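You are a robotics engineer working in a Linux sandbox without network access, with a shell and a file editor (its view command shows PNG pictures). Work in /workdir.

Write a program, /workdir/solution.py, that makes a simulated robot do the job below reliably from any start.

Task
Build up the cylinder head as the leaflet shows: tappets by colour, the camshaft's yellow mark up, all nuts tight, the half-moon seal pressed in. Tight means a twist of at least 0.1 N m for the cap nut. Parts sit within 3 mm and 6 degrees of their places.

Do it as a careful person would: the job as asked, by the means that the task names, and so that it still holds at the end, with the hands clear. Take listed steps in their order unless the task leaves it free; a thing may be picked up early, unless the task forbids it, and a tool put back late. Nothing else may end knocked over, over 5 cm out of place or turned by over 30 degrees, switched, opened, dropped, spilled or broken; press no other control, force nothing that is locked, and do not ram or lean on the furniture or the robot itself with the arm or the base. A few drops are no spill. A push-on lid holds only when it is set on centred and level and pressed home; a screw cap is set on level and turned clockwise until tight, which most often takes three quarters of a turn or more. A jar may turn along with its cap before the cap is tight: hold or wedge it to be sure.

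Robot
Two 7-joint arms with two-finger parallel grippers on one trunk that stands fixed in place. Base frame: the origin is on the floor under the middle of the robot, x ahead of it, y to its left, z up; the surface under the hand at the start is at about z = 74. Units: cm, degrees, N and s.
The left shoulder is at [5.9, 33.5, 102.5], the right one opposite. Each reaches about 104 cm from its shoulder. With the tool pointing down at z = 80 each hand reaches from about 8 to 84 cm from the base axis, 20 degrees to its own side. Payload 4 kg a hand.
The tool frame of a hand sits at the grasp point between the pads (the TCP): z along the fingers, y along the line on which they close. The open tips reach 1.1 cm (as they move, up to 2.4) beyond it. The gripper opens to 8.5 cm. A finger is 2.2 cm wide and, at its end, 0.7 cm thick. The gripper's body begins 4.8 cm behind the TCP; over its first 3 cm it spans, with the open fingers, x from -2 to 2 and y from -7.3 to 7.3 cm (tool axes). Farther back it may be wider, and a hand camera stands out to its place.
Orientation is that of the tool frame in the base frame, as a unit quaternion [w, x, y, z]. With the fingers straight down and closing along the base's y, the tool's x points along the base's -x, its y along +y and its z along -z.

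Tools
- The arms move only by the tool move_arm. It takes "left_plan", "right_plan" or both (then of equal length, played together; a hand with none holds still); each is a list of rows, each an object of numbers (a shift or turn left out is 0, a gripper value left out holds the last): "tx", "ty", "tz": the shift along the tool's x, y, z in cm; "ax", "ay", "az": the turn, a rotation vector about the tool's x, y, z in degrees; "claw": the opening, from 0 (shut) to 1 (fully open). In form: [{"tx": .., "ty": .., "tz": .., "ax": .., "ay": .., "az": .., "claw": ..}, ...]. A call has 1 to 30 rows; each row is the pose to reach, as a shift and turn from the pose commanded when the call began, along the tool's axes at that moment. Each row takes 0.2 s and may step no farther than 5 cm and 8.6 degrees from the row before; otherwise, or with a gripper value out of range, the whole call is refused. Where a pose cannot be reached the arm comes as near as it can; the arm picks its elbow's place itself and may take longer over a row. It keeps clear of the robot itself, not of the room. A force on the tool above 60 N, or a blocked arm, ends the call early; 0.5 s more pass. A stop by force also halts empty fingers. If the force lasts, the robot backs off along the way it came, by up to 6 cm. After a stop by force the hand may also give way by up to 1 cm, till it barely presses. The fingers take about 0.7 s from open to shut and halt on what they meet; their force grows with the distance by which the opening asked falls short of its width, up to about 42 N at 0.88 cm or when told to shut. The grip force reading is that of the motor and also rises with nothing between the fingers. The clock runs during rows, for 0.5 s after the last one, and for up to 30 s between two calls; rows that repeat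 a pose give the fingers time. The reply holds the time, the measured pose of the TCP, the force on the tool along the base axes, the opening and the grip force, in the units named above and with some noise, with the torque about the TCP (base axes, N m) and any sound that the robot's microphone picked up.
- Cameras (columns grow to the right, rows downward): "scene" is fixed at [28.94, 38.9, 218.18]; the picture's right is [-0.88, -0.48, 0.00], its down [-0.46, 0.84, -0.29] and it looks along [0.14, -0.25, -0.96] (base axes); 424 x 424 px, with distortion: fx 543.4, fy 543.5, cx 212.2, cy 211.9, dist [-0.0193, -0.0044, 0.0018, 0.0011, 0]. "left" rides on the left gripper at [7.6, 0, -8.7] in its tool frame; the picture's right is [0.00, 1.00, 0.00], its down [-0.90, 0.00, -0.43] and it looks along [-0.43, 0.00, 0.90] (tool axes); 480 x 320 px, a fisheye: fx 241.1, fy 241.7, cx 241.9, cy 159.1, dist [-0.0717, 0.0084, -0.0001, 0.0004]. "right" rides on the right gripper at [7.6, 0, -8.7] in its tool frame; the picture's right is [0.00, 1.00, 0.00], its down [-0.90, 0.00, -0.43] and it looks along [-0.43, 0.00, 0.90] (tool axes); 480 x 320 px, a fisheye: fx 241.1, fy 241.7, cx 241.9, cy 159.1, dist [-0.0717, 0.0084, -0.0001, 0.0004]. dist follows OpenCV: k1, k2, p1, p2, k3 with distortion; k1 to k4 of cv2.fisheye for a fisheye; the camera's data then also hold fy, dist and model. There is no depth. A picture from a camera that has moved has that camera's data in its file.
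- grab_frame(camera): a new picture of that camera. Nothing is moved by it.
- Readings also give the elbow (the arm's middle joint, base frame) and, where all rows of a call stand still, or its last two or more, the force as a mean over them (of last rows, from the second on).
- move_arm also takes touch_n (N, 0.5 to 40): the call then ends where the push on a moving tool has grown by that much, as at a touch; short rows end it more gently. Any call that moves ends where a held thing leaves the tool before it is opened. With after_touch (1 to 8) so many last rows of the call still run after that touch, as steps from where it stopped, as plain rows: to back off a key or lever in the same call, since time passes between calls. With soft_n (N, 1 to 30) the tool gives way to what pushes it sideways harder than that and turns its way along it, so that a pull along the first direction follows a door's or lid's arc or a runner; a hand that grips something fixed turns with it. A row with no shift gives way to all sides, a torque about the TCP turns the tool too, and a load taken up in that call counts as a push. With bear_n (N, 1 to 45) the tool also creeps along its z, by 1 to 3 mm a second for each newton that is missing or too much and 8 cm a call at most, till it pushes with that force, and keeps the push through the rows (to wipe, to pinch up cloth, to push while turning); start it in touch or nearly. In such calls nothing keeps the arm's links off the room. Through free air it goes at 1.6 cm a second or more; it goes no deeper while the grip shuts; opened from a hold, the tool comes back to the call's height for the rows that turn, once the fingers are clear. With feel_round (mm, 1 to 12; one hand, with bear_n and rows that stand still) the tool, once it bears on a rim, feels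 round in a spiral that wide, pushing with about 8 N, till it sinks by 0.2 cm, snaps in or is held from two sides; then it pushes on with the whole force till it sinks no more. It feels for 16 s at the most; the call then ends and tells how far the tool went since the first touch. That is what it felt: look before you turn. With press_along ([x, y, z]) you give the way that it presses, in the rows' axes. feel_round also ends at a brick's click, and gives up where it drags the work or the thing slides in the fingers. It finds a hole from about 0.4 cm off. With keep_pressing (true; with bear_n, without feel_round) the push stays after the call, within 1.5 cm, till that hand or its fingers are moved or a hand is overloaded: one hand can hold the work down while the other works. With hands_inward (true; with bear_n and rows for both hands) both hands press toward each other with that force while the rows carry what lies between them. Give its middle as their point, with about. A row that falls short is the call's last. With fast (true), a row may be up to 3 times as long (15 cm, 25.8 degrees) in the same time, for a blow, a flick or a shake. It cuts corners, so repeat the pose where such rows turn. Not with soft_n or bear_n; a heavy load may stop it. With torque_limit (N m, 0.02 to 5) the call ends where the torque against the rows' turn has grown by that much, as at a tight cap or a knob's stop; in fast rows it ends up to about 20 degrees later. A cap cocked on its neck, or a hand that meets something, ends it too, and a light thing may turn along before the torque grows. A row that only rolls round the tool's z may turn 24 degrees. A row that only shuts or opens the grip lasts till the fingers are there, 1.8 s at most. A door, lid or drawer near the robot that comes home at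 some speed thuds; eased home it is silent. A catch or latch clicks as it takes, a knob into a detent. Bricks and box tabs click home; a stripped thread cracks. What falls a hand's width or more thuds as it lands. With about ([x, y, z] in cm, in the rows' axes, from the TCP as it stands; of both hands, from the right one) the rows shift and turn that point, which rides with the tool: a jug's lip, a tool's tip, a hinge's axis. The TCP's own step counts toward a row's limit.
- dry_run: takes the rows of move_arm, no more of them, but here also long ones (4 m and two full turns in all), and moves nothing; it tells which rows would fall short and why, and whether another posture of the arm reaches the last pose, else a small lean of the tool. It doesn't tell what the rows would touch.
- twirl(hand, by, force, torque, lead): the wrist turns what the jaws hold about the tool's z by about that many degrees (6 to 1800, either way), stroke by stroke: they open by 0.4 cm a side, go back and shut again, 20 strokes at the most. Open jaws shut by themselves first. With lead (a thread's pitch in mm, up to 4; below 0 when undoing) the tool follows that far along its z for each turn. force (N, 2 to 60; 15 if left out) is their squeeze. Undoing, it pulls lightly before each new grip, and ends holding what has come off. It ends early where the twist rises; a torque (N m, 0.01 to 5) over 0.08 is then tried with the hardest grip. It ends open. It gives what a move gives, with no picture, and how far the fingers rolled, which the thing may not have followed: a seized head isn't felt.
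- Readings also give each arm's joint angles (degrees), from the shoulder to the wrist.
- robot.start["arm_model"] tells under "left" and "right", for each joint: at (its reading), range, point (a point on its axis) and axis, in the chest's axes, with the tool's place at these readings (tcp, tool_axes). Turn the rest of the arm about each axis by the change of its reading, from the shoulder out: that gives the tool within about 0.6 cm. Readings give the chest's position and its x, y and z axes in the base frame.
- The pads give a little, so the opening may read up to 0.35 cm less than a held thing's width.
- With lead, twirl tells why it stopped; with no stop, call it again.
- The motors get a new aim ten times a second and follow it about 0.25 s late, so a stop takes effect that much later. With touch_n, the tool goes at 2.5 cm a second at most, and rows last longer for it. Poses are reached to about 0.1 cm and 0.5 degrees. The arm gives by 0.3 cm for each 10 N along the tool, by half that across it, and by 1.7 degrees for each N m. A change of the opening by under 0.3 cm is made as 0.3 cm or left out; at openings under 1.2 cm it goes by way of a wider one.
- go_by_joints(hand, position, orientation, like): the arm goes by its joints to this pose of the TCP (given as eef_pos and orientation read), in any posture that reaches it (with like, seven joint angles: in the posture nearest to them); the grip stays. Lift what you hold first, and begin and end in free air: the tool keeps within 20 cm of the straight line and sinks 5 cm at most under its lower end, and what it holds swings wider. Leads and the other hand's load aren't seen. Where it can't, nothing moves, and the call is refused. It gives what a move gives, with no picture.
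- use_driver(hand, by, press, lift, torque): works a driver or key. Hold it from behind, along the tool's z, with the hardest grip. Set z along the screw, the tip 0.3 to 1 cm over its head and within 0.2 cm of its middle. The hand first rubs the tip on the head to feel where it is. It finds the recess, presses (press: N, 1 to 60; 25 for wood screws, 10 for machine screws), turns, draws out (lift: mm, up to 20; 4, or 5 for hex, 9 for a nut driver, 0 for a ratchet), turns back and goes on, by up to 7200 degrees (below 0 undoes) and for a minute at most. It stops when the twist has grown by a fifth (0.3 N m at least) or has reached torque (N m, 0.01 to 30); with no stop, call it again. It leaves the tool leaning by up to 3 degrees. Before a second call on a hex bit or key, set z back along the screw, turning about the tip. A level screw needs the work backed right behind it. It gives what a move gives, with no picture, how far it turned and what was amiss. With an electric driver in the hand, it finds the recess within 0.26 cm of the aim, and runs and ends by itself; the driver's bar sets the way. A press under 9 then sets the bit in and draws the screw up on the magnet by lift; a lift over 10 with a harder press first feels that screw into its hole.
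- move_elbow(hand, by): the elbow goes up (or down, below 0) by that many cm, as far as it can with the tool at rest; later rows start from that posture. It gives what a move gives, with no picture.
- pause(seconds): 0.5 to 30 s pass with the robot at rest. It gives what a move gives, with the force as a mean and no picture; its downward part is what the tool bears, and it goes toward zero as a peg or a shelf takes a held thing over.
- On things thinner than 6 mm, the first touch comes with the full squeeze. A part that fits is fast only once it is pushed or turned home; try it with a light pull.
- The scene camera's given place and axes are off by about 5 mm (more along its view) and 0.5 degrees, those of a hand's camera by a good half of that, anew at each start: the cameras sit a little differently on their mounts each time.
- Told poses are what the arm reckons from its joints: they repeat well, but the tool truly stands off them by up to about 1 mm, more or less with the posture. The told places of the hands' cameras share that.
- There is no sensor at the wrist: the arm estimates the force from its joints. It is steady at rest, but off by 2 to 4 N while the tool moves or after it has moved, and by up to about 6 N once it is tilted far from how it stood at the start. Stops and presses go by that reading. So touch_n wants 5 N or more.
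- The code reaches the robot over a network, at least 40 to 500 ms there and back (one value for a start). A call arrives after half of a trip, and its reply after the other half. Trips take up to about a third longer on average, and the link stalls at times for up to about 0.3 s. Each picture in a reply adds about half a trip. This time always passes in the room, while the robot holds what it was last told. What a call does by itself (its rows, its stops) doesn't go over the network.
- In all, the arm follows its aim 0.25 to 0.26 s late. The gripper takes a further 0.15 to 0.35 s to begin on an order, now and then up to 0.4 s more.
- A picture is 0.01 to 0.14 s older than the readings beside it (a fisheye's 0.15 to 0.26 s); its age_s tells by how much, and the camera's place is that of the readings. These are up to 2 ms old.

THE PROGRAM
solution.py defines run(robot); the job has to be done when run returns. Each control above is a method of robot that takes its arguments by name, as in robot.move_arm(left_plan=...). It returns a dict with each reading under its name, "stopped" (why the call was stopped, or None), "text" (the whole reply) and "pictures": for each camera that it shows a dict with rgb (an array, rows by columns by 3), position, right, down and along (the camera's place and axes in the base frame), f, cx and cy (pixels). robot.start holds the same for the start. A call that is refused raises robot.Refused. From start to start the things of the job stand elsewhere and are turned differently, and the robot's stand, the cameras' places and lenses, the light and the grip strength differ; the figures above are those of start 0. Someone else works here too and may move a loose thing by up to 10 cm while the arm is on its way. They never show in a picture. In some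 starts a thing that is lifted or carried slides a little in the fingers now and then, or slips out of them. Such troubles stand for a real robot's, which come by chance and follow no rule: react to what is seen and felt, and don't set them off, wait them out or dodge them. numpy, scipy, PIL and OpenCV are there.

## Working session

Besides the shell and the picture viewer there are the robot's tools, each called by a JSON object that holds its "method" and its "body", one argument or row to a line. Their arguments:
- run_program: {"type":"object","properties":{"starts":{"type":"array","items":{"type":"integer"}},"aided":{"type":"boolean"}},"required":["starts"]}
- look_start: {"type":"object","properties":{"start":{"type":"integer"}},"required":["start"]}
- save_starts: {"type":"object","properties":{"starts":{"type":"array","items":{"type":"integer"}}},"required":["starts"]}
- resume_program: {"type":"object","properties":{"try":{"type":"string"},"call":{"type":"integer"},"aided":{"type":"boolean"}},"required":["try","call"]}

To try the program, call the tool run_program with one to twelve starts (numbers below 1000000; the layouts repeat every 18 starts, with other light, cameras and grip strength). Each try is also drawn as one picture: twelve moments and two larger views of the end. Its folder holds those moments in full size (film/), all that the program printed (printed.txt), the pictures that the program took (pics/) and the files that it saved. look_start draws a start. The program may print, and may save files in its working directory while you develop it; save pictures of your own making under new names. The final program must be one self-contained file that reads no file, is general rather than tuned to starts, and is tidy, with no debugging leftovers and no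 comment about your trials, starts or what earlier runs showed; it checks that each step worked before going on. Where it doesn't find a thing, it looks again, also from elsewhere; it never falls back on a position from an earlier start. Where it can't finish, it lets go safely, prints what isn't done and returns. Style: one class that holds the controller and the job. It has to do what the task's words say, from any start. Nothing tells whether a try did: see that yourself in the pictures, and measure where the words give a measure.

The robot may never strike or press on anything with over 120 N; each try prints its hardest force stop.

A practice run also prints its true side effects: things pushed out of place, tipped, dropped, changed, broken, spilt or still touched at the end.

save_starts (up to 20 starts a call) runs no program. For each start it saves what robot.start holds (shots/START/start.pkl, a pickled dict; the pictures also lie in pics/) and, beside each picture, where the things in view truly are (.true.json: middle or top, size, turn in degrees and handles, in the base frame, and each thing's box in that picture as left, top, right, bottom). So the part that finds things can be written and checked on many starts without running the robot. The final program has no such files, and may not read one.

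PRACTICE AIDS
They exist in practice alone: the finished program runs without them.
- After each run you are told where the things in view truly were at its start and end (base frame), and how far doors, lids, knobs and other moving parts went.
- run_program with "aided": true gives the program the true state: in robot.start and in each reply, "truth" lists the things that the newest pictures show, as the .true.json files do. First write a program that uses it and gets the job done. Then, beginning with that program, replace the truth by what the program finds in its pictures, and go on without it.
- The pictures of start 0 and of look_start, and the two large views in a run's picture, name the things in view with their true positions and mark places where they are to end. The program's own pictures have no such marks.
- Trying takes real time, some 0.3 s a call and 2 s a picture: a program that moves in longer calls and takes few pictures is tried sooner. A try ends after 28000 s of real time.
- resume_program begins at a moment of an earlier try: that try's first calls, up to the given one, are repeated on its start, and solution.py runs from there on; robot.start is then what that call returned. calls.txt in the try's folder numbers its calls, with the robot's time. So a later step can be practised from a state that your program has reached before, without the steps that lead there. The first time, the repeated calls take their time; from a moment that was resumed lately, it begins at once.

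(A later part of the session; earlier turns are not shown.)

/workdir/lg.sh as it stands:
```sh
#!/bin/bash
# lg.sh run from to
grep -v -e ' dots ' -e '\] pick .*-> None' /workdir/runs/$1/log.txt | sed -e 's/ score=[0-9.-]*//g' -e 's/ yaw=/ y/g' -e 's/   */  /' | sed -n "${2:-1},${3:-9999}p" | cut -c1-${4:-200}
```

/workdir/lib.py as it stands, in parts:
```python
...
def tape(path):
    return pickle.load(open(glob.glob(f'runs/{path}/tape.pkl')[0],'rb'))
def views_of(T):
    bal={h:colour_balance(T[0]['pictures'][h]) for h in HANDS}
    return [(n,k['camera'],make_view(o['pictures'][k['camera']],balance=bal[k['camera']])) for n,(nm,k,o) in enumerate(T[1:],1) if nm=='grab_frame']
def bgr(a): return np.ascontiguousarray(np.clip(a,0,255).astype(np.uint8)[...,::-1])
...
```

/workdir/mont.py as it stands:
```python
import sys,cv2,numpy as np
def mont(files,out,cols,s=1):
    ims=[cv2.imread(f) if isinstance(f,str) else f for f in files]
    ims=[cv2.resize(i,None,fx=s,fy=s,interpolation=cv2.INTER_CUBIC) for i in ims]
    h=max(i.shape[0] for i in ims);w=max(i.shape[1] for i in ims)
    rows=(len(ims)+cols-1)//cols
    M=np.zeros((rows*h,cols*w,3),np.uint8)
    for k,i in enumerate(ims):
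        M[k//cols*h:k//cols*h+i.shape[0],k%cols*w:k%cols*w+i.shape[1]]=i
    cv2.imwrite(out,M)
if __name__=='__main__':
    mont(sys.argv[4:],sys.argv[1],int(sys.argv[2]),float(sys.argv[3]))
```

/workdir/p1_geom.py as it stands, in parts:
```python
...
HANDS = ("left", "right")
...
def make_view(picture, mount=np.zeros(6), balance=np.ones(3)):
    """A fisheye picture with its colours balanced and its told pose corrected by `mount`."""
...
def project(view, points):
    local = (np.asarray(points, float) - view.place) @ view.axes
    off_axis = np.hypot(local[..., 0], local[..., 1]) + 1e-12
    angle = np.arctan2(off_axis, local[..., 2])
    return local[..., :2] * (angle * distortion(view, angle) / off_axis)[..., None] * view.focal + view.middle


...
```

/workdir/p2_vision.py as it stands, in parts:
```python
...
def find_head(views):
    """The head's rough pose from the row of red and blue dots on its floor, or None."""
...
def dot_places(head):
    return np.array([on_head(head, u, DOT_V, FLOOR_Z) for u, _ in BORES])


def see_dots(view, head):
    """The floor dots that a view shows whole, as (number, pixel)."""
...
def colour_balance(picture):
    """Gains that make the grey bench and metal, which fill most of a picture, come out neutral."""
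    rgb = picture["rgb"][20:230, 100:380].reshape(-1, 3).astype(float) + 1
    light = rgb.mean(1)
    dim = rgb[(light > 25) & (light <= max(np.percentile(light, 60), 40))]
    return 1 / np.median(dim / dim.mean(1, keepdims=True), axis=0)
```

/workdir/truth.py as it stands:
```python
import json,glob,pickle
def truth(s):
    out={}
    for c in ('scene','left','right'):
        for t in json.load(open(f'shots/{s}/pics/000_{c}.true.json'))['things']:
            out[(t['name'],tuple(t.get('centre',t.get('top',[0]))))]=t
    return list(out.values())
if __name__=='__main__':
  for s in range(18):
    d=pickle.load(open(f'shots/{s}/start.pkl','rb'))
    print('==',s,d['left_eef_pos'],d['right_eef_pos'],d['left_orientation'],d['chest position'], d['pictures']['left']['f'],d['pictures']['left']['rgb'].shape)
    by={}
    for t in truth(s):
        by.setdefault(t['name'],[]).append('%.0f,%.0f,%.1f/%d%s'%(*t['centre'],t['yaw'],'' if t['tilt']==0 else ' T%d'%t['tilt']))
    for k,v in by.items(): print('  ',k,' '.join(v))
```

```bash
cd /workdir && cat p2_vision.py p2b_parts.py p2c_shaft.py
```

```text
# ---------------------------------------------------------------- colours and shapes

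# Hue range, least saturation and greatest saturation of each colour.
COLOURS = {"red": (-20, 8, .45, 1), "blue": (205, 245, .35, 1), "orange": (8, 24, .58, 1),
           "wood": (22, 38, .25, .65), "brass": (39, 66, .22, 1), "yellow": (38, 60, .46, 1)}


def colour_mask(rgb, colour):
    low, high, weakest, strongest = COLOURS[colour]
    hue, saturation, value = cv2.split(cv2.cvtColor(np.clip(rgb, 1, None), cv2.COLOR_RGB2HSV))
    return ((hue - low) % 360 < high - low) & (saturation >= weakest) & (saturation <= strongest) & (value > 40)


def strength(rgb, colour):
    """A linear measure that is high on the colour and about zero on grey."""
    weights = {"red": (1, -.5, -.5), "orange": (1, -.3, -.7), "blue": (-.6, -.4, 1), "brass": (.5, .5, -1),
               "yellow": (.5, .5, -1), "dark": (-1 / 3,) * 3, "light": (1 / 3,) * 3}[colour]
    return rgb @ np.array(weights, np.float32)


def blobs(plan, mask, least, most):
    """The patches of a mask with an area in this range: middle, length, width and direction of each."""
    count, labels, stats, _ = cv2.connectedComponentsWithStats((mask & plan.valid).astype(np.uint8))
    found = []
    for label in range(1, count):
        area = stats[label, cv2.CC_STAT_AREA] / plan.scale ** 2
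        if least <= area <= most:
            points = plan.points[labels == label]
            spread, directions = np.linalg.eigh(np.cov(points[:, :2].T))
            width, length = np.sqrt(12 * np.abs(spread))
            found.append(Record(point=points.mean(0), area=area, length=length, width=width,
                                yaw=bearing(directions[:, 1]), points=points))
    return found


def steepest_falls(profiles):
    """Where each row falls fastest, as a fractional index, and by how much per sample."""
    fall = -gaussian_filter1d(profiles, 1., axis=1, order=1, mode="nearest")
    peak = fall[:, 1:-1].argmax(1) + 1
    before, at, after = (fall[np.arange(len(fall)), peak + k] for k in (-1, 0, 1))
    return peak + np.clip((after - before) / (2 * np.maximum(2 * at - before - after, 1e-6)), -1, 1), at


def fit_circle(view, centre, radius, colour):
    """Fits a level disc of this colour near `centre`; `support` is the share of its rim that agrees."""
    centre = np.array(centre, float)
    spokes = np.array([unit(a) for a in np.arange(0, 360, 7.5)])
    model = np.c_[spokes[:, :2], np.ones(len(spokes))]
    pixel = np.linalg.norm(centre - view.place) / view.focal[0]
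    for reach in (.75, .55, .4, .4):
        radii = radius * np.linspace(1 - reach, 1 + reach, 21)
        profiles = strength(sample(view, centre + spokes[:, None] * radii[:, None]), colour)
        index, fall = steepest_falls(profiles)
        edge = np.interp(index, np.arange(len(radii)), radii)
        strong = fall > max(.3 * np.percentile(fall, 75), .3)
        weights = strong + 1e-6
        for tolerance in (2, 1, .6, .4, .4):
            fit = np.linalg.lstsq(model * weights[:, None], edge * weights, rcond=None)[0]
            error = edge - model @ fit
            weights = strong / (1 + (error / (tolerance * pixel)) ** 2) + 1e-6
        centre[:2] += np.clip(fit[:2], -radius, radius)
    return Record(point=centre, radius=fit[2], support=float(np.mean(strong & (np.abs(error) < .6 * pixel))),
                  contrast=float(np.median(profiles[:, :4].mean(1) - profiles[:, -4:].mean(1))))


# ---------------------------------------------------------------- the head

def find_head(views):
    """The head's rough pose from the row of red and blue dots on its floor, or None."""
    dots = []
    for view in views:
        plan = plan_view(view, np.array([55., 0., FLOOR_Z]), 42, 8)
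        for colour in ("red", "blue"):
            dots += [(colour, b.point) for b in blobs(plan, colour_mask(plan.rgb, colour), .2, 1.6)]
    if len(dots) < 4:
        return None
    points = np.array([point for _, point in dots])
    alike = np.array([[colour == wanted for colour, _ in dots] for _, wanted in BORES])
    best, best_score = None, 0
    for a, b in product(range(len(dots)), repeat=2):
        span, yaw = flat_distance(points[a], points[b]), wrap(bearing(points[b] - points[a]) - 90)
        if span < 8 or abs(yaw) > 60:
            continue
        for i, j in combinations(range(len(BORES)), 2):
            if alike[i, a] and alike[j, b] and abs(BORES[j][0] - BORES[i][0] - span) < .7:
                middle = at_height((points[a] + points[b]) / 2, 0)
                head = Record(origin=middle - (BORES[i][0] + BORES[j][0]) / 2 * unit(yaw + 90) - DOT_V * unit(yaw), yaw=yaw)
                gaps = np.linalg.norm(dot_places(head)[:, None] - points, axis=2)
                match = np.where(alike, np.clip(1.3 - gaps, 0, .8), 0)
                score = match.max(1).sum() + .1 * match.sum()
                if score > best_score and (match.max(1) > .4).sum() >= 5:
                    best, best_score = head, score
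    return best


def dot_places(head):
    return np.array([on_head(head, u, DOT_V, FLOOR_Z) for u, _ in BORES])


def see_dots(view, head):
    """The floor dots that a view shows whole, as (number, pixel)."""
    seen = []
    for number, place in enumerate(dot_places(head)):
        if not in_picture(view, place, 12):
            continue
        colour = BORES[number][1]
        plan = plan_view(view, place, 2.5, 16)
        for blob in blobs(plan, colour_mask(plan.rgb, colour), .45, 1.4):
            dot = fit_circle(view, blob.point, DOT_RADIUS, colour)
            if dot.support > .85 and abs(dot.radius - DOT_RADIUS) < .05 and flat_distance(dot.point, place) < 2:
                seen.append((number, project(view, dot.point)))
    return seen


def fit_mount(sightings, head):
    """The camera's error of mounting and the head's pose that best explain the dots in several views."""
    def errors(x):
        places = dot_places(Record(origin=at_height(x[6:8], 0), yaw=x[8]))
        misses = [project(remounted(view, x[:6]), places[[n for n, _ in dots]]) - [pixel for _, pixel in dots]
                  for view, dots in sightings if dots]
        return np.r_[np.concatenate(misses).ravel(), x[:3] * 1., x[3:6] * 1.]

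    fit = least_squares(errors, np.r_[np.zeros(6), head.origin[:2], head.yaw], loss="soft_l1", f_scale=.4)
    return fit.x[:6], Record(origin=at_height(fit.x[6:8], 0), yaw=fit.x[8]), float(np.sqrt(np.mean(fit.fun[:-6] ** 2)))


def colour_balance(picture):
    """Gains that make the grey bench and metal, which fill most of a picture, come out neutral."""
    rgb = picture["rgb"][20:230, 100:380].reshape(-1, 3).astype(float) + 1
    light = rgb.mean(1)
    dim = rgb[(light > 25) & (light <= max(np.percentile(light, 60), 40))]
    return 1 / np.median(dim / dim.mean(1, keepdims=True), axis=0)



# ---------------------------------------------------------------- loose parts

def disc(plan, diameter):
    return cv2.getStructuringElement(cv2.MORPH_ELLIPSE, (int(diameter * plan.scale) | 1,) * 2)


def closed(plan, image, diameter):
    return cv2.morphologyEx(image.astype(np.float32), cv2.MORPH_CLOSE, disc(plan, diameter))


def spot_caps(view, plan):
    """Caps show as two black holes in a bright bar."""
    light = strength(plan.rgb, "light")
    holes = [b.point for b in blobs(plan, light < .55 * closed(plan, light, 1.5) - 12, .12, 1.3) if b.length < 1.7]
    found = []
    for a, b in combinations(holes, 2):
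        if abs(flat_distance(a, b) - 2 * STUD_V) < .45:
            yaw = bearing(b - a)
            along = np.linspace(a, b, 9)[2:-2]
            left, bar, right = (np.median(strength(sample(view, along[None] + side * unit(yaw + 90)), "light"))
                                for side in (-1.45, 0, 1.45))
            if bar > 1.25 * max(left, right) or bar > 1.6 * min(left, right) and bar > 1.05 * max(left, right):
                found.append(Record(point=(a + b) / 2, yaw=yaw))
    return found


def spot(view, plan, kind):
    """What looks like a part of this kind in a plan view, each with its point and yaw."""
    if kind == "cap":
        return spot_caps(view, plan)
    if kind == "nut":
        mask = closed(plan, colour_mask(plan.rgb, "brass"), 1.1) > .5
        return [b for b in blobs(plan, mask, 1.2, 5.5) if b.width > 1.1 and b.length < 3.6]
    if kind == "seal":
        return [b for b in blobs(plan, colour_mask(plan.rgb, "orange"), 2.5, 12) if b.length < 5.5]
    if kind == "camshaft":
        return [b for b in blobs(plan, colour_mask(plan.rgb, "yellow"), .35, 3.5) if b.length < 4.5]
    return [b for b in blobs(plan, colour_mask(plan.rgb, kind), 2, 6) if b.length < 1.5 * b.width]


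def measure_tappet(view, part):
    top = fit_circle(view, part.point, DISC_RADIUS[part.kind], part.kind)
    size = top.radius / DISC_RADIUS[part.kind]
    if top.support > .7 and abs(size - 1) < .15 and top.contrast > 8:
        return Record(point=top.point, yaw=part.yaw, size=size)


def measure_hole(view, point, kind):
    """Fits the black hole of a cap or nut that lies within half a centimetre of this point."""
    plan = plan_view(view, point, 1.6, 20)
    light = strength(plan.rgb, "light")
    depth = gaussian_filter(closed(plan, light, 1.3) - light, 5) * (np.linalg.norm(plan.points - point, axis=2) < .9)
    hole = fit_circle(view, plan.points.reshape(-1, 3)[depth.argmax()], HOLE_RADIUS[kind], "dark")
    if hole.support > .7 and abs(hole.radius - HOLE_RADIUS[kind]) < .1 and hole.contrast > 8:
        return hole


def measure_cap(view, part):
    holes = [measure_hole(view, part.point + side * STUD_V * unit(part.yaw), "cap") for side in (-1, 1)]
    if all(holes):
        a, b = (hole.point for hole in holes)
        size = flat_distance(a, b) / (2 * STUD_V)
        if abs(size - 1) < .1:
            return Record(point=(a + b) / 2, yaw=bearing(b - a), size=size)


def measure_nut(view, part):
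    """The yaw is that of a corner of the hexagon."""
    hole = measure_hole(view, part.point, "nut")
    if hole:
        angles = np.arange(0, 360, 5)
        ring = np.array([[hole.point + radius * unit(a) for a in angles] for radius in (.74, .8, .86, .92)])
        wave = strength(sample(view, ring), "light").sum(0) @ np.exp(6j * np.radians(angles))
        return Record(point=hole.point, yaw=np.degrees(np.angle(wave)) / 6, size=hole.radius / HOLE_RADIUS["nut"])


def edge_offsets(view, points, way, colour, reach=.5):
    """How far from each point, along `way`, a colour ends, and how sharply."""
    steps = np.linspace(-reach, reach, 21)
    index, fall = steepest_falls(strength(sample(view, np.asarray(points)[:, None] + steps[:, None] * way), colour))
    return np.interp(index, np.arange(len(steps)), steps), fall


def measure_held_nut(view, part):
    """Between the fingers a nut's hole shows badly, so this goes by its top's far corner and its flange's near edge."""
    toward = unit(part.yaw + 60 * round(wrap(bearing(view.place - part.point) - part.yaw) / 60))
    sideways = np.outer((-.15, 0, .15), np.cross(UP, toward))
    far, far_fall = edge_offsets(view, part.point - .71 * toward + sideways, -toward, "brass")
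    near, near_fall = edge_offsets(view, part.point + .87 * toward - 1.35 * UP + sideways, toward, "brass")
    if min(np.median(far_fall), np.median(near_fall)) > 1:
        far, near = np.median(far), np.median(near)
        return Record(point=part.point + (near - far) / 2 * toward, yaw=part.yaw, size=1 + (near + far) / 2.4)


def measure_seal(view, part):
    """Goes by the long edge of the seal's top that is farther from the camera, as its belly shows on the near side."""
    length, width, _ = SIZE["seal"]
    point, yaw = part.point, part.yaw
    for reach in (1., .6, .3):
        along, across = unit(yaw), unit(yaw + 90)
        away = -across if (view.place - point) @ across > 0 else across
        stations = np.linspace(-1.3, 1.3, 9)
        offsets, fall = edge_offsets(view, point + width / 2 * away + np.outer(stations, along), away, "orange", reach)
        slope, shift = np.polyfit(stations, offsets, 1, w=fall.clip(.01))
        point, yaw = point + shift * away, yaw + np.degrees(np.arctan(slope)) * (away @ across)
        ends = [edge_offsets(view, [point + .65 * away + side * length / 2 * unit(yaw)], side * unit(yaw), "orange", reach)[0][0]
                for side in (-1, 1)]
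        point = point + (ends[1] - ends[0]) / 2 * unit(yaw)
    size = 1 + sum(ends) / length
    if np.median(fall) > 1.5 and np.std(offsets) < .06 and abs(size - 1) < .12:
        return Record(point=point, yaw=yaw, size=size)


def measure(view, part):
    """The exact place and yaw of a part that stands near its point, and how large it looks there; or None."""
    return {"cap": measure_cap, "nut": measure_nut, "seal": measure_seal}.get(part.kind, measure_tappet)(view, part)


def match_sights(sights, lowest, highest):
    """Points between two heights at which several views see a thing; sights are (view, thing seen)."""
    if len(sights) < 2:
        return []
    heights = np.arange(lowest, highest + .1, .25)
    tracks = np.array([slide_to_height(view, np.tile(seen.point, (len(heights), 1)), heights) for view, seen in sights])
    unused, found = np.ones(len(sights), bool), []
    while unused.sum() >= 2:
        gaps = np.linalg.norm(tracks[:, None] - tracks[None], axis=3)
        agreement = np.clip(1 - gaps / .7, 0, None) * (unused[:, None] & unused)[..., None]
        first, level = np.unravel_index(agreement.sum(1).argmax(), agreement.shape[1:])
        group = [sights[k] for k in np.flatnonzero(agreement[first, :, level])]
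        unused &= gaps[first, :, level] > 1.1
        if len(group) < 2:
            break
        if max(flat_distance(a.place, b.place) for (a, _), (b, _) in combinations(group, 2)) > 6:
            point = crossing([(view.place, seen.point) for view, seen in group])
            _, steepest = min(group, key=lambda sight: flat_distance(sight[0].place, point))
            if lowest < point[2] < highest:
                found.append(Record(point=point, yaw=steepest.yaw, votes=len(group)))
    return found


# ---------------------------------------------------------------- the camshaft

def shaft_axes(shaft):
    """Along the shaft toward its flange, level across it, and upward."""
    across = unit(shaft.yaw + 90)
    along = turn(-shaft.pitch * across) @ unit(shaft.yaw)
    return along, across, np.cross(along, across)


def shaft_outline(view, shaft, shifts):
    """How plainly both edges of the bare shaft show, for each station along it and each shift sideways."""
    along, across, _ = shaft_axes(shaft)
    stations = shaft.point + SHAFT_BARE[:, None] * along
    normal = np.cross(along, shaft.point - view.place)
    normal /= np.linalg.norm(normal)
    offsets = np.arange(shifts[0] - 1.9, shifts[-1] + 1.9, .05)
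    strip = np.log(np.clip(sample(view, stations[:, None] + offsets[:, None] * normal), 0, None) + 20)
    edges = np.linalg.norm(gaussian_filter1d(strip, 1.5, axis=1, order=1), axis=2)
    edges = edges / (edges + .06) * in_picture(view, stations)[:, None]
    left, right, far_left, far_right = (np.array([np.interp(shifts * (normal @ across) + d, offsets, row) for row in edges])
                                        for d in (-SHAFT_RADIUS, SHAFT_RADIUS, -1.6, 1.6))
    return np.sqrt(left * right) - .25 * (far_left + far_right)


def fit_shaft(views, shaft, reach):
    """The shaft moved sideways onto its outline in views from above, with a score for how plain that is."""
    shifts = np.arange(-reach, reach + .01, .025)
    share = (SHAFT_BARE - SHAFT_TIP) / (SHAFT_MARK - SHAFT_TIP)
    at_tip, at_flange = np.indices((len(shifts),) * 2)
    picks = np.rint(at_tip[..., None] * (1 - share) + at_flange[..., None] * share).astype(int)
    outline = np.mean([shaft_outline(view, shaft, shifts) for view in views], axis=0)
    lines = gaussian_filter(outline[np.arange(len(share)), picks].mean(2), 1.5)
    best = np.unravel_index(lines.argmax(), lines.shape)
    slope, shift = np.polyfit([SHAFT_TIP, SHAFT_MARK], shifts[list(best)], 1)
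    return changed(shaft, point=shaft.point + shift * unit(shaft.yaw + 90), yaw=shaft.yaw + np.degrees(slope), score=lines[best])


def fit_mark(views, shaft):
    """The roll of the yellow mark about the shaft's axis and its shift along it, or None if it isn't seen."""
    along, across, upward = shaft_axes(shaft)
    bar = [(u, w, FLANGE_RADIUS) for u in np.linspace(-.5, .5, 7) for w in np.linspace(-.35, .35, 5)]
    bar += [(-.55, w, r) for r in np.linspace(1.3, 2.2, 3) for w in np.linspace(-.35, .35, 5)]
    bar = np.array(bar) @ [along, across, upward]
    roll, shift = 0., 0.
    for rolls, shifts in ((np.arange(-108, 109, 6), np.arange(-1.5, 1.6, .25)), (np.arange(-9, 9.1, .5), np.arange(-.4, .41, .025))):
        rolled = np.array([bar @ turn((roll + r) * along).T for r in rolls])
        points = shaft.point + rolled[:, None] + (SHAFT_MARK + shift + shifts)[:, None, None] * along
        points = points.reshape(-1, len(bar), 3)
        yellow = 0
        for view in views:
            rgb = sample(view, points)
            yellow = yellow + (np.clip(strength(rgb, "yellow") / np.maximum(rgb[..., 0], 60) - .2, 0, 1) * in_picture(view, points)).mean(1)
        yellow = gaussian_filter(yellow.reshape(len(rolls), len(shifts)), 1.)
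        i, j = np.unravel_index(yellow.argmax(), yellow.shape)
        roll, shift = roll + rolls[i], shift + shifts[j]
    return Record(roll=roll, shift=shift, score=yellow[i, j] / len(views)) if yellow[i, j] > .08 else None


def shaft_from_mark(views, mark):
    """The camshaft's rough pose from its yellow mark, by trying each direction for it."""
    flange_z, pitch = (REST_Z, 0.) if mark[2] > REST_Z + 1.4 else (TABLE_Z + 2.3, 1.5)
    views = sorted((v for v in views if in_picture(v, mark, 10, True)), key=lambda v: np.linalg.norm(v.place - mark))[:6]
    best = None
    for yaw in np.arange(0, 360, 1.5):
        shaft = Record(kind="camshaft", yaw=yaw, pitch=pitch, roll=0.)
        shaft.point = at_height(mark, flange_z) - SHAFT_MARK * shaft_axes(shaft)[0]
        scores = sorted(shaft_outline(view, shaft, np.arange(-.6, .61, .1)).mean(0).max() for view in views)
        shaft.score = float(np.mean(scores[-3:]))
        if best is None or shaft.score > best.score:
            best = shaft
    return best
```

```bash
cd /workdir && cat p2d_bench.py lib.py pics.py
```

```text
# ---------------------------------------------------------------- the bench

def box(point, yaw, length, width, lean=0.):
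    """An obstacle, given by the middle of its top face. With lean, its top stands off across its length."""
    return Record(point=np.array(point, float), yaw=yaw, half=np.array([length, width]) / 2, lean=lean)


def clearance(points, boxes):
    """The least distance to the boxes for each set of points; below zero where one lies inside."""
    least = np.full(points.shape[:-2], np.inf)
    for b in boxes:
        offset = points - b.point
        across = offset @ unit(b.yaw + 90) - b.lean * (points[..., 2] - TABLE_Z)
        excess = np.stack([np.abs(offset @ unit(b.yaw)) - b.half[0], np.abs(across) - b.half[1], offset[..., 2]], -1)
        distance = np.linalg.norm(np.maximum(excess, 0), axis=-1) + np.minimum(excess.max(-1), 0)
        least = np.minimum(least, distance.min(-1))
    return least


def map_bench(views):
    """Which cells of the bench top show bare mat, wood and white paper."""
    plans = [plan_view(view, np.array([60., 0., TABLE_Z]), 75, 2) for view in views]
    points = plans[0].points
    seen = np.array([in_picture(view, points, 8, True) & (np.linalg.norm(points - view.place, axis=2) < 58) for view in views])
    light = np.array([strength(plan.rgb, "light") for plan in plans])
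    level = np.percentile(light[seen], 30)
    grey = np.array([np.ptp(plan.rgb, axis=2) for plan in plans]) < .2 * light + 5
    wood = np.array([colour_mask(sample(view, points + 1.5 * UP), "wood") for view in views])

    def share(mask):
        return (mask & seen).sum(0) / np.maximum(seen.sum(0), 1)

    mat = share(grey & (light < 1.55 * level))
    return Record(points=points, scale=2, valid=seen.any(0), mat=mat > .3,
                  wood=share(wood) > .5, paper=(share(light > 1.8 * level) > .5) & (mat < .3))


def wooden_holders(bench):
    """The tray, the camshaft's rest and the seal's stand."""
    found = []
    for blob in blobs(bench, closed(bench, bench.wood, 3.5) > .5, 4, 400):
        (x, y), (length, width), yaw = cv2.minAreaRect(blob.points[:, :2].astype(np.float32))
        found.append(box((x, y, 78.5 if max(length, width) > 2 * min(length, width) + 4 else 76.2), yaw, length - .4, width - .4))
    return found


def leaflet(bench, head):
    """The leaflet's stand, from the longest straight edge at which paper begins behind the head."""
    u, v = np.meshgrid(np.arange(-45, 45, .5), np.arange(10, 36, .25), indexing="ij")
    points = on_head(head, u[..., None], v[..., None], TABLE_Z)
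    cells = ((points - bench.points[0, 0]) * bench.scale).astype(np.float32)
    paper = cv2.morphologyEx(closed(bench, bench.paper, 2), cv2.MORPH_OPEN, disc(bench, 2.5))
    paper = cv2.remap(paper, cells[..., 0], cells[..., 1], cv2.INTER_LINEAR) > .5
    edge = points[np.arange(len(u)), paper.argmax(1)][paper.any(1)]
    best = edge[:0]
    for a, b in zip(edge, edge[25:]):
        near = edge[np.abs((edge - a) @ unit(bearing(b - a) + 90)) < .7]
        best = near if len(near) > len(best) else best
    if len(best) < 30:
        return []
    yaw = bearing(best[0] - best[-1])
    return [box(at_height((best[0] + best[-1]) / 2 + 9.5 * unit(yaw + 90), 101), yaw, flat_distance(best[0], best[-1]) + 2, 20, .45)]


def part_box(part):
    if part.kind == "camshaft":
        return box(part.point - 2.2 * unit(part.yaw) + FLANGE_RADIUS * UP, part.yaw, 32, 4.4)
    return box(part.point, part.yaw, *SIZE[part.kind][:2])


def head_boxes(head):
    """The head's floor, walls, clamps, saddles and studs."""
    length, width = HEAD_HALF
    blocks = [(0, 0, FLOOR_Z, 2 * length, 2 * width)]
    for side in (-1, 1):
        blocks += [(0, side * (width - .4), RIM_Z, 2 * length, .8), (side * (length - .4), 0, RIM_Z, .8, 2 * width),
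                   (side * 10.5, 0, 77.5, 4, 18.4)]
        blocks += [(u, side * STUD_V, STUD_Z, .75, .75) for u in SADDLES]
    blocks += [(u, 0, RIM_Z, 1.8, 7.4) for u in SADDLES]
    return [box(on_head(head, u, v, z), head.yaw + 90, along, across) for u, v, z, along, across in blocks]


# ---------------------------------------------------------------- grips

# For each kind: headings from the part's yaw, width, and how far the tips go below the part's point.
# The first grip of a kind, with the tool upright, is the one with which it is fitted.
GRIPS = {"red": [(range(0, 360, 15), 2.7, .7)], "blue": [(range(0, 360, 15), 3., .7)], "camshaft": [((0, 180), 2.2, .9)],
         "cap": [((90, 270), 7.4, 1.5), ((0, 180), 1.8, 1.3)], "nut": [(range(0, 360, 60), 1.5, .95)],
         "seal": [((90, 270), 3.7, .4), ((0, 180), 1.6, .95)]}
JAW_MARGIN = 1.


def part_axes(part):
    if part.kind == "camshaft":
        along, across, upward = shaft_axes(part)
        return turn(part.roll * along) @ np.array([along, across, upward]).T
    return turn(part.yaw * UP)


def grips(kind):
    """The ways to hold a part, each with the tool's axes and TCP in the part's frame."""
    slants = [(0, 0.)] if kind == "camshaft" else product((0, 10, -10, 20, -20, 30, -30), (0., .5, -.5))
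    for (tilt, shift), (number, (headings, width, depth)) in product(slants, enumerate(GRIPS[kind])):
        fitting = number == 0 and tilt == 0 and shift == 0
        depth += .25 if kind in TAPPETS and not fitting else 0
        spare = .15 if kind in ("nut", "cap") else .4
        beyond = min(depth / 2, (depth / 2 + spare - 1.1 * np.sin(np.radians(abs(tilt)))) / np.cos(np.radians(tilt)))
        for heading in headings:
            axes = tool_axes(heading, tilt)
            point = axes @ [shift, 0, beyond - tip_reach(width)] - depth / 2 * UP
            yield Record(axes=axes, point=point, width=width, fitting=fitting, tilt=tilt, shift=shift, key=(number, heading, tilt))


def grip_pose(part, grip, back=0.):
    """The tool's pose for a grip, drawn back along the fingers."""
    frame = part_axes(part)
    axes = frame @ grip.axes
    return part.point + frame @ grip.point - back * axes[:, 2], axes


def gripper_points(opening):
    """Points on the underside of the fingers, their links, the gripper's body and its camera, in the tool's frame."""
    tip, half = tip_reach(opening), opening / 2
    patches = [(-1.1, 1.1, half, half + .7 + .19 * up, tip - up) for up in (0, 1.2, 2.4, 3.6)]
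    patches += [(-2, 2, half, half + 3.2, tip - up) for up in (4, 6)]
    patches += [(-2, 2, 0, max(6.6, half + 3.1), -7.3), (-6, -2, 0, 2.5, -8), (6.4, 9.3, 0, 1.5, -8.3),
                (-3.8, 3.8, 0, 3.8, -10), (-6, 9.3, 0, 5, -13), (-6, 7, 0, 5.5, -18), (-5.5, 5.5, 0, 5.5, -25)]
    return np.array([(x, side * y, z) for x0, x1, y0, y1, z in patches for x in np.linspace(x0, x1, 3)
                     for y in np.linspace(y0, y1, 2 + int(y1 - y0) // 2) for side in (-1, 1)])


def carried(points, poses):
    """Points of the tool's frame at each of the poses."""
    return np.array([point + points @ axes.T for point, axes in poses])
import pickle,sys,glob,json
for f in ('p1_geom.py','p2_vision.py','p2b_parts.py','p2c_shaft.py','p2d_bench.py'): exec(open(f).read())
from mont import mont
np.set_printoptions(precision=2,suppress=True,linewidth=170)
def tape(path):
    return pickle.load(open(glob.glob(f'runs/{path}/tape.pkl')[0],'rb'))
def views_of(T):
    bal={h:colour_balance(T[0]['pictures'][h]) for h in HANDS}
    return [(n,k['camera'],make_view(o['pictures'][k['camera']],balance=bal[k['camera']])) for n,(nm,k,o) in enumerate(T[1:],1) if nm=='grab_frame']
def bgr(a): return np.ascontiguousarray(np.clip(a,0,255).astype(np.uint8)[...,::-1])
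from truth import truth
NAMES={'exhaust tappet':'red','inlet tappet':'blue','bearing cap':'cap','cap nut':'nut','half-moon seal':'seal','camshaft':'camshaft'}
def calibrated(T):
    bal={h:colour_balance(T[0]['pictures'][h]) for h in HANDS}
    head=find_head([make_view(T[0]['pictures'][h],balance=bal[h]) for h in HANDS]); V=views_of(T); out=[]
    for h in ('right','left'):
        W=[v for n,c,v in V if c==h]
        m,head,e=fit_mount([(v,see_dots(v,head)) for v in W],head); out+=[remounted(v,m) for v in W]
    return head,out
def draw_bench(B,boxes,extra=()):
    im=np.zeros(B.mat.shape+(3,),np.uint8); im[B.valid]=(60,0,0); im[B.mat]=(90,90,90); im[B.wood]=(0,120,220); im[B.paper]=(255,255,255)
    im=cv2.resize(im,None,fx=2,fy=2,interpolation=cv2.INTER_NEAREST)
    for b in boxes:
        c=[b.point+i*b.half[0]*unit(b.yaw)+j*b.half[1]*unit(b.yaw+90) for i,j in((1,1),(1,-1),(-1,-1),(-1,1))]
        cv2.polylines(im,[np.rint((np.array(c)-B.points[0,0])[:,:2]*4+.5).astype(np.int32)],True,(0,255,0))
    for p in extra: cv2.circle(im,tuple(np.rint((p-B.points[0,0])[:2]*4).astype(int).tolist()),4,(0,0,255),-1)
    return im[:,80:520]
import re,ast
class Run:
        s.T=tape(path); s.log=open(f'runs/{path}/log.txt').read()
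        F=re.findall(r'fit_mount \[\] -> \[(\[.*?\]),\{origin=(\[.*?\]) yaw=(.*?)\},(.*?)\]',s.log); F=[f for f in F if float(f[3])<.6]
        s.mount={h:np.array(ast.literal_eval(f[0])) for h,f in zip(('right','left'),F)}
        s.head={h:Record(origin=np.array(ast.literal_eval(f[1])),yaw=float(f[2])) for h,f in zip(('right','left'),F)}
        s.bal={h:colour_balance(s.T[0]['pictures'][h]) for h in HANDS}
    def at(s,n):
        while s.T[n][0]!='grab_frame': n-=1
        h=s.T[n][1]['camera']; r=s.T[n-1][2]; w,x,y,z=r[h+'_orientation']
        return Record(n=n,hand=h,view=make_view(s.T[n][2]['pictures'][h],s.mount[h],s.bal[h]),point=np.array(r[h+'_eef_pos']),axes=Rotation.from_quat([x,y,z,w]).as_matrix(),opening=r[h+'_opening'],grip=r[h+'_gripper_force'],head=s.head[h])
    def frames(s,a=80,b=99999): return [s.at(n) for n in range(a,min(b,len(s.T))) if s.T[n][0]=='grab_frame']
# pics.py run cols scale crop n n n ...   (pictures at or just before tape call n)
import sys,pickle,cv2,numpy as np
from mont import mont
T=pickle.load(open(f'runs/{sys.argv[1]}/tape.pkl','rb')); ims=[]
crop={'all':(0,320,0,480),'mid':(110,290,140,344),'wide':(40,300,90,394),'tight':(160,270,180,304)}[sys.argv[4]]
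for n in map(int,sys.argv[5:]):
    n=min(n,len(T)-1)
    while T[n][0]!='grab_frame': n-=1
    im=np.ascontiguousarray(T[n][2]['pictures'][T[n][1]['camera']]['rgb'][crop[0]:crop[1],crop[2]:crop[3],::-1]); s=float(sys.argv[3])
    im=cv2.resize(im,None,fx=s,fy=s,interpolation=cv2.INTER_CUBIC); cv2.putText(im,str(n),(3,14),0,.5,(0,255,0)); ims.append(im)
mont(ims,'v/m.png',int(sys.argv[2]),1)
```

```bash
cd /workdir && ./lg.sh 011_start4 1 12 260; ./lg.sh 011_start1 1 200 200 | tail -32; ls runs/011_start1
```

```text
Traceback (most recent call last):
  File "solution.py", line 1357, in dev_run
  try: (main or HeadBuilder.build)(j)
  ~~~~~~~~~~~~~~~~~~~~~~~~~~~^^^
  File "solution.py", line 1279, in build
  self.survey()
  ~~~~~~~~~~~^^
  File "solution.py", line 914, in survey
  views = [view for hand in ("right", "left") for view in self.calibrate(hand, self.overview(hand))]
  ~~~~~~~~~~~~~~^^^^^^^^^^^^^^^^^^^^^^^^^^^
  File "solution.py", line 909, in calibrate
  raise Trouble(f"the {hand} camera could not be calibrated")
  File "solution.py", line 1219, in insert
  raise Mishap(f"the {seat.name} did not go into its place")
<run_path>.Mishap: the camshaft did not go into its place

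During handling of the above exception, another exception occurred:

Traceback (most recent call last):
  File "solution.py", line 1357, in dev_run
  try: (main or HeadBuilder.build)(j)
  ~~~~~~~~~~~~~~~~~~~~~~~~~~~^^^
  File "solution.py", line 1289, in build
  self.recover()
  ~~~~~~~~~~~~^^
  File "solution.py", line 1339, in g
  try: r = f(*a, **k)
  ~^^^^^^^^^
  File "solution.py", line 1276, in recover
  self.set_down(HANDS)
  ~~~~~~~~~~~~~^^^^^^^
  File "solution.py", line 1141, in set_down
  part = self.choose_spot(hold, takers)
  File "solution.py", line 1339, in g
  try: r = f(*a, **k)
  ~^^^^^^^^^
  File "solution.py", line 1038, in choose_spot
  worth = np.minimum(room, 4 + SIZE[hold.part.kind][0] / 2) - np.linalg.norm(spots - self.pose(hold.hand)[0], axis=1) / 40
  ~~~~^^^^^^^^^^^^^^^^
KeyError: 'camshaft'

real 339.6874029636383 sim 379.3
calls.txt
film
film.png
log.txt
pics
printed.txt
solution.py
tape.pkl
```

```bash
cd /workdir && ./lg.sh 011_start1 1 200 200 | grep -B30 MISHAP | tail -22; python3 pics.py 011_start4 5 0.55 all 3 7 10 13 16 19 22 25 28 31 34 37 40 43 46; grep -n -i -e camshaft -e tappet runs/011_start1/printed.txt | tail -12 | cut -c1-600
```

```text
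[206-232 t320] fit [blue tappet in bore 6] -> None
[233-240 t331] examine_shaft [left,{camshaft y100.5 pitch=0.0 roll=1.0 [35.22,1.93,77.4]}] -> None
[233-242 t337] approach [camshaft] -> {left {camshaft y100.5 pitch=0.0 roll=1.0 [35.22,1.93,77.4]} grip(0,180,0) room=3.42 direct=True}
  #251 grip [-0.0,0.0,0.0] 1.0 0.0 2.2
  #255 hold [0.0,-0.0,0.0] 1.0 0.0 2.2
  #259 hold [-0.0,0.0,0.0] 1.0 0.0 2.2
  #259 off [-0.03,-0.04,2.28] [0.09,-0.07,-0.04]
  #260 off [0.03,0.07,2.07] [-0.32,-0.03,0.12]
  #261 in [0.02,-0.06,0.33] [-0.3,-0.3,-5.5]
  #261 blocked [0.02,-0.06,0.33] [-0.3,-0.3,-5.5]
  #265 hold [-0.0,0.0,0.0] 1.0 0.0 2.2
  #265 off [0.02,0.04,2.29] [-0.09,0.07,0.12]
  #266 off [0.01,0.06,2.0] [0.23,0.1,-0.45]
  #267 in [0.03,-0.01,0.33] [0.9,0.8,-4.6]
  #267 blocked [0.03,-0.01,0.33] [0.9,0.8,-4.6]
  #271 hold [0.0,-0.0,-0.0] 1.0 0.0 2.2
  #271 off [0.04,0.03,2.19] [-0.32,-0.03,0.37]
  #272 off [-0.05,-0.07,2.06] [-0.16,-0.01,-0.13]
  #273 in [-0.0,0.01,0.31] [0.7,0.8,-4.9]
  #273 blocked [-0.0,0.01,0.31] [0.7,0.8,-4.9]
[233-273 t377] fit [camshaft] RAISED Mishap('the camshaft did not go into its place')
  #274 MISHAP camshaft the camshaft did not go into its place
9:KeyError: 'camshaft'Traceback (most recent call last):
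  File "/workdir/pics.py", line 8, in <module>
    while T[n][0]!='grab_frame': n-=1
          ~~~~^^^
KeyError: 0
```

View /workdir/v/m.png

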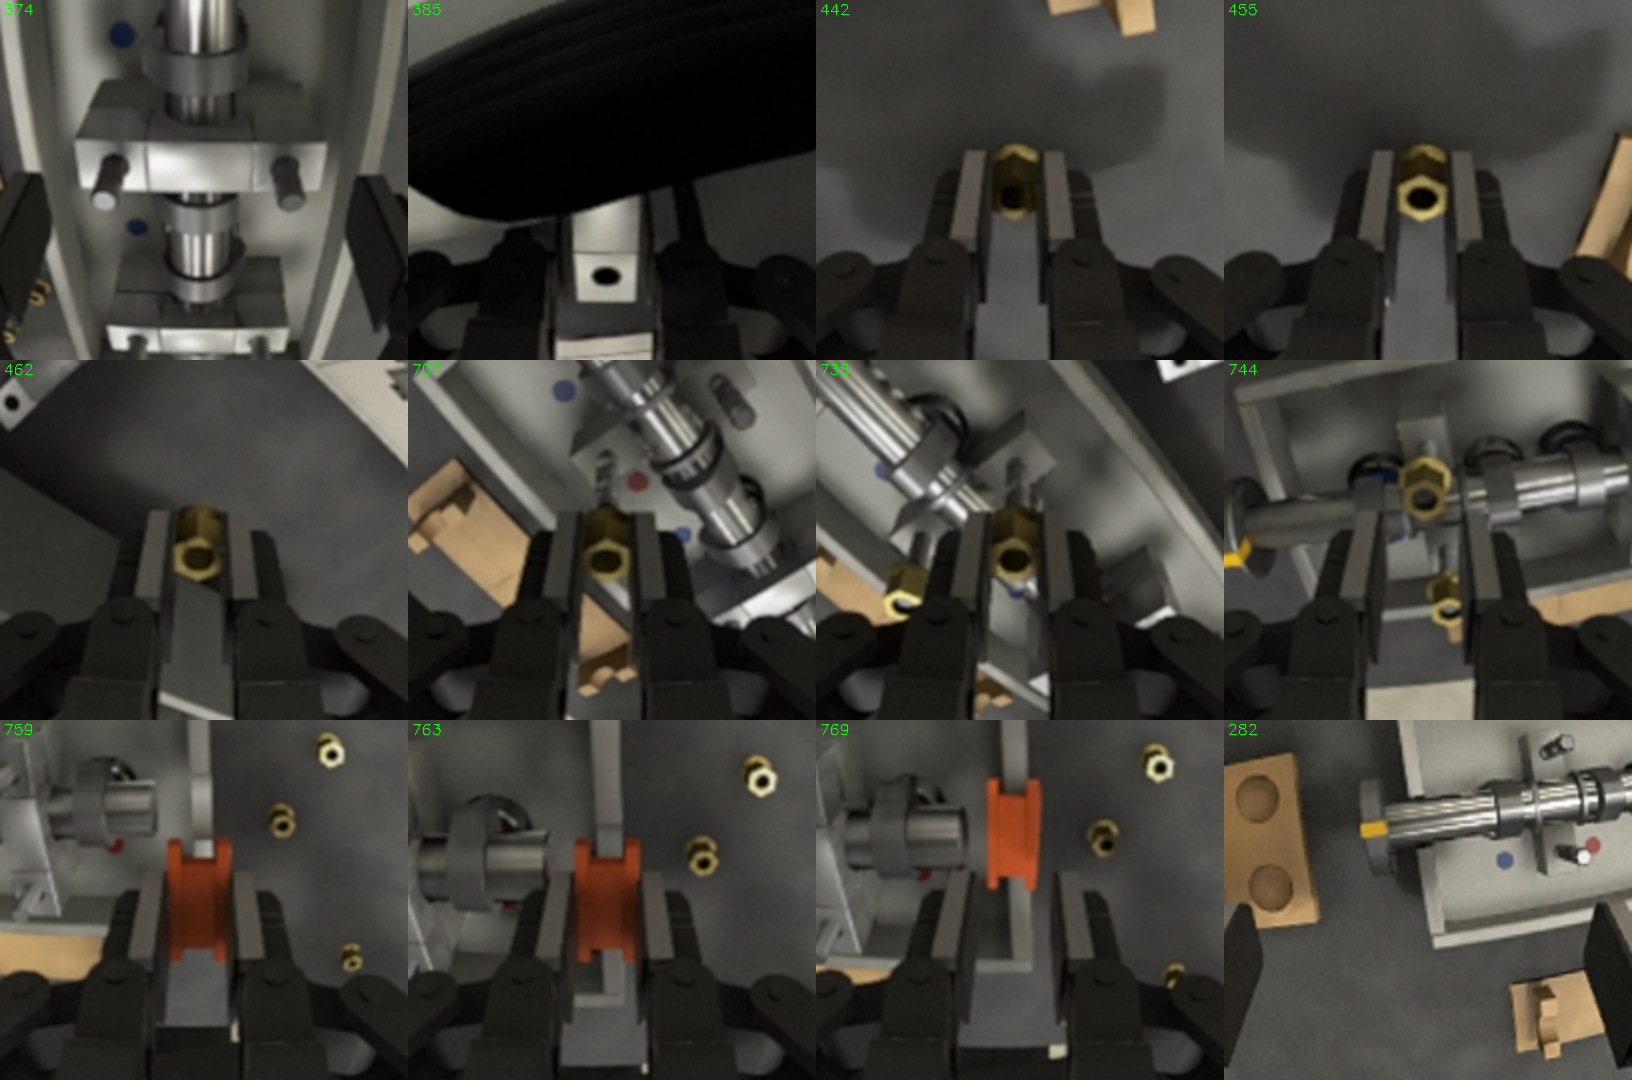

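```bash
cd /workdir && cat > /tmp/a.py <<'E'
exec(open('lib.py').read())
T=tape('011_start4'); V=views_of(T)
bal={h:colour_balance(T[0]['pictures'][h]) for h in HANDS}; print(bal)
head=find_head([make_view(T[0]['pictures'][h],balance=bal[h]) for h in HANDS]); print(head)
ims=[]
for n,c,v in V:
    d=see_dots(v,head); print(n,c,v.place,[k for k,_ in d])
    im=bgr(v.rgb)
    for p in project(v,dot_places(head)): cv2.circle(im,tuple(np.rint(p).astype(int).tolist()),8,(0,255,0))
    ims.append(im)
mont(ims[-6:],'v/m.png',3,1)
E
python3 /tmp/a.py; python3 -c "
from truth import truth
for t in truth(4): print(t)" 2>&1 | head -5 | cut -c1-300
```

```text
{'left': array([1.  , 0.99, 1.  ]), 'right': array([1.02, 0.99, 1.  ])}
namespace(origin=array([53.41, -2.63,  0.  ]), yaw=5.739098498089618)
6 right [ 49.59  -6.21 114.37] [1, 4]
9 right [ 65.2   -5.5  115.92] []
12 right [ 66.09 -24.54 115.83] []
15 right [ 74.87 -42.74 115.99] []
19 right [ 58.38 -52.06 115.22] []
22 right [ 58.54 -31.02 113.12] [0]
26 right [ 49.39 -15.61 104.32] [1, 2]
29 right [ 60.31  -8.64 104.25] [1, 3]
32 right [ 50.81  -2.8  108.82] [3]
36 right [ 52.38   5.7  104.25] [1, 3, 4, 5]
40 right [ 41.06  -1.53 104.18] [2]
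45 right [ 53.8   -7.5  111.18] []
50 right [ 47.49   1.65 111.14] []
53 right [ 59.58  -6.49 112.6 ] []
56 right [ 52.97   1.45 109.55] [4]
{'name': 'inlet tappet', 'centre': [64.6, 34.9, 75.3], 'size': [3.0, 3.0, 2.6], 'yaw': 156.0, 'tilt': 0, 'foot_top_z': [74.0, 76.6], 'box': [442, 167, 452, 181]}
{'name': 'exhaust tappet', 'centre': [48.9, 42.0, 75.3], 'size': [2.7, 2.7, 2.6], 'yaw': -152.0, 'tilt': 0, 'foot_top_z': [74.0, 76.6], 'box': [465, 121, 475, 134]}
{'name': 'inlet tappet', 'centre': [47.6, 24.2, 76.1], 'size': [3.0, 3.0, 2.6], 'yaw': -88.0, 'tilt': 0, 'foot_top_z': [74.8, 77.4], 'box': [439, 110, 451, 126]}
{'name': 'exhaust tappet', 'centre': [50.3, 47.5, 75.3], 'size': [2.7, 2.7, 2.6], 'yaw': -76.0, 'tilt': 0, 'foot_top_z': [74.0, 76.6], 'box': [471, 127, 480, 139]}
{'name': 'inlet tappet', 'centre': [67.3, 12.6, 75.3], 'size': [3.0, 3.0, 2.6], 'yaw': -125.0, 'tilt': 0, 'foot_top_z': [74.0, 76.6], 'box': [390, 178, 404, 194]}
```

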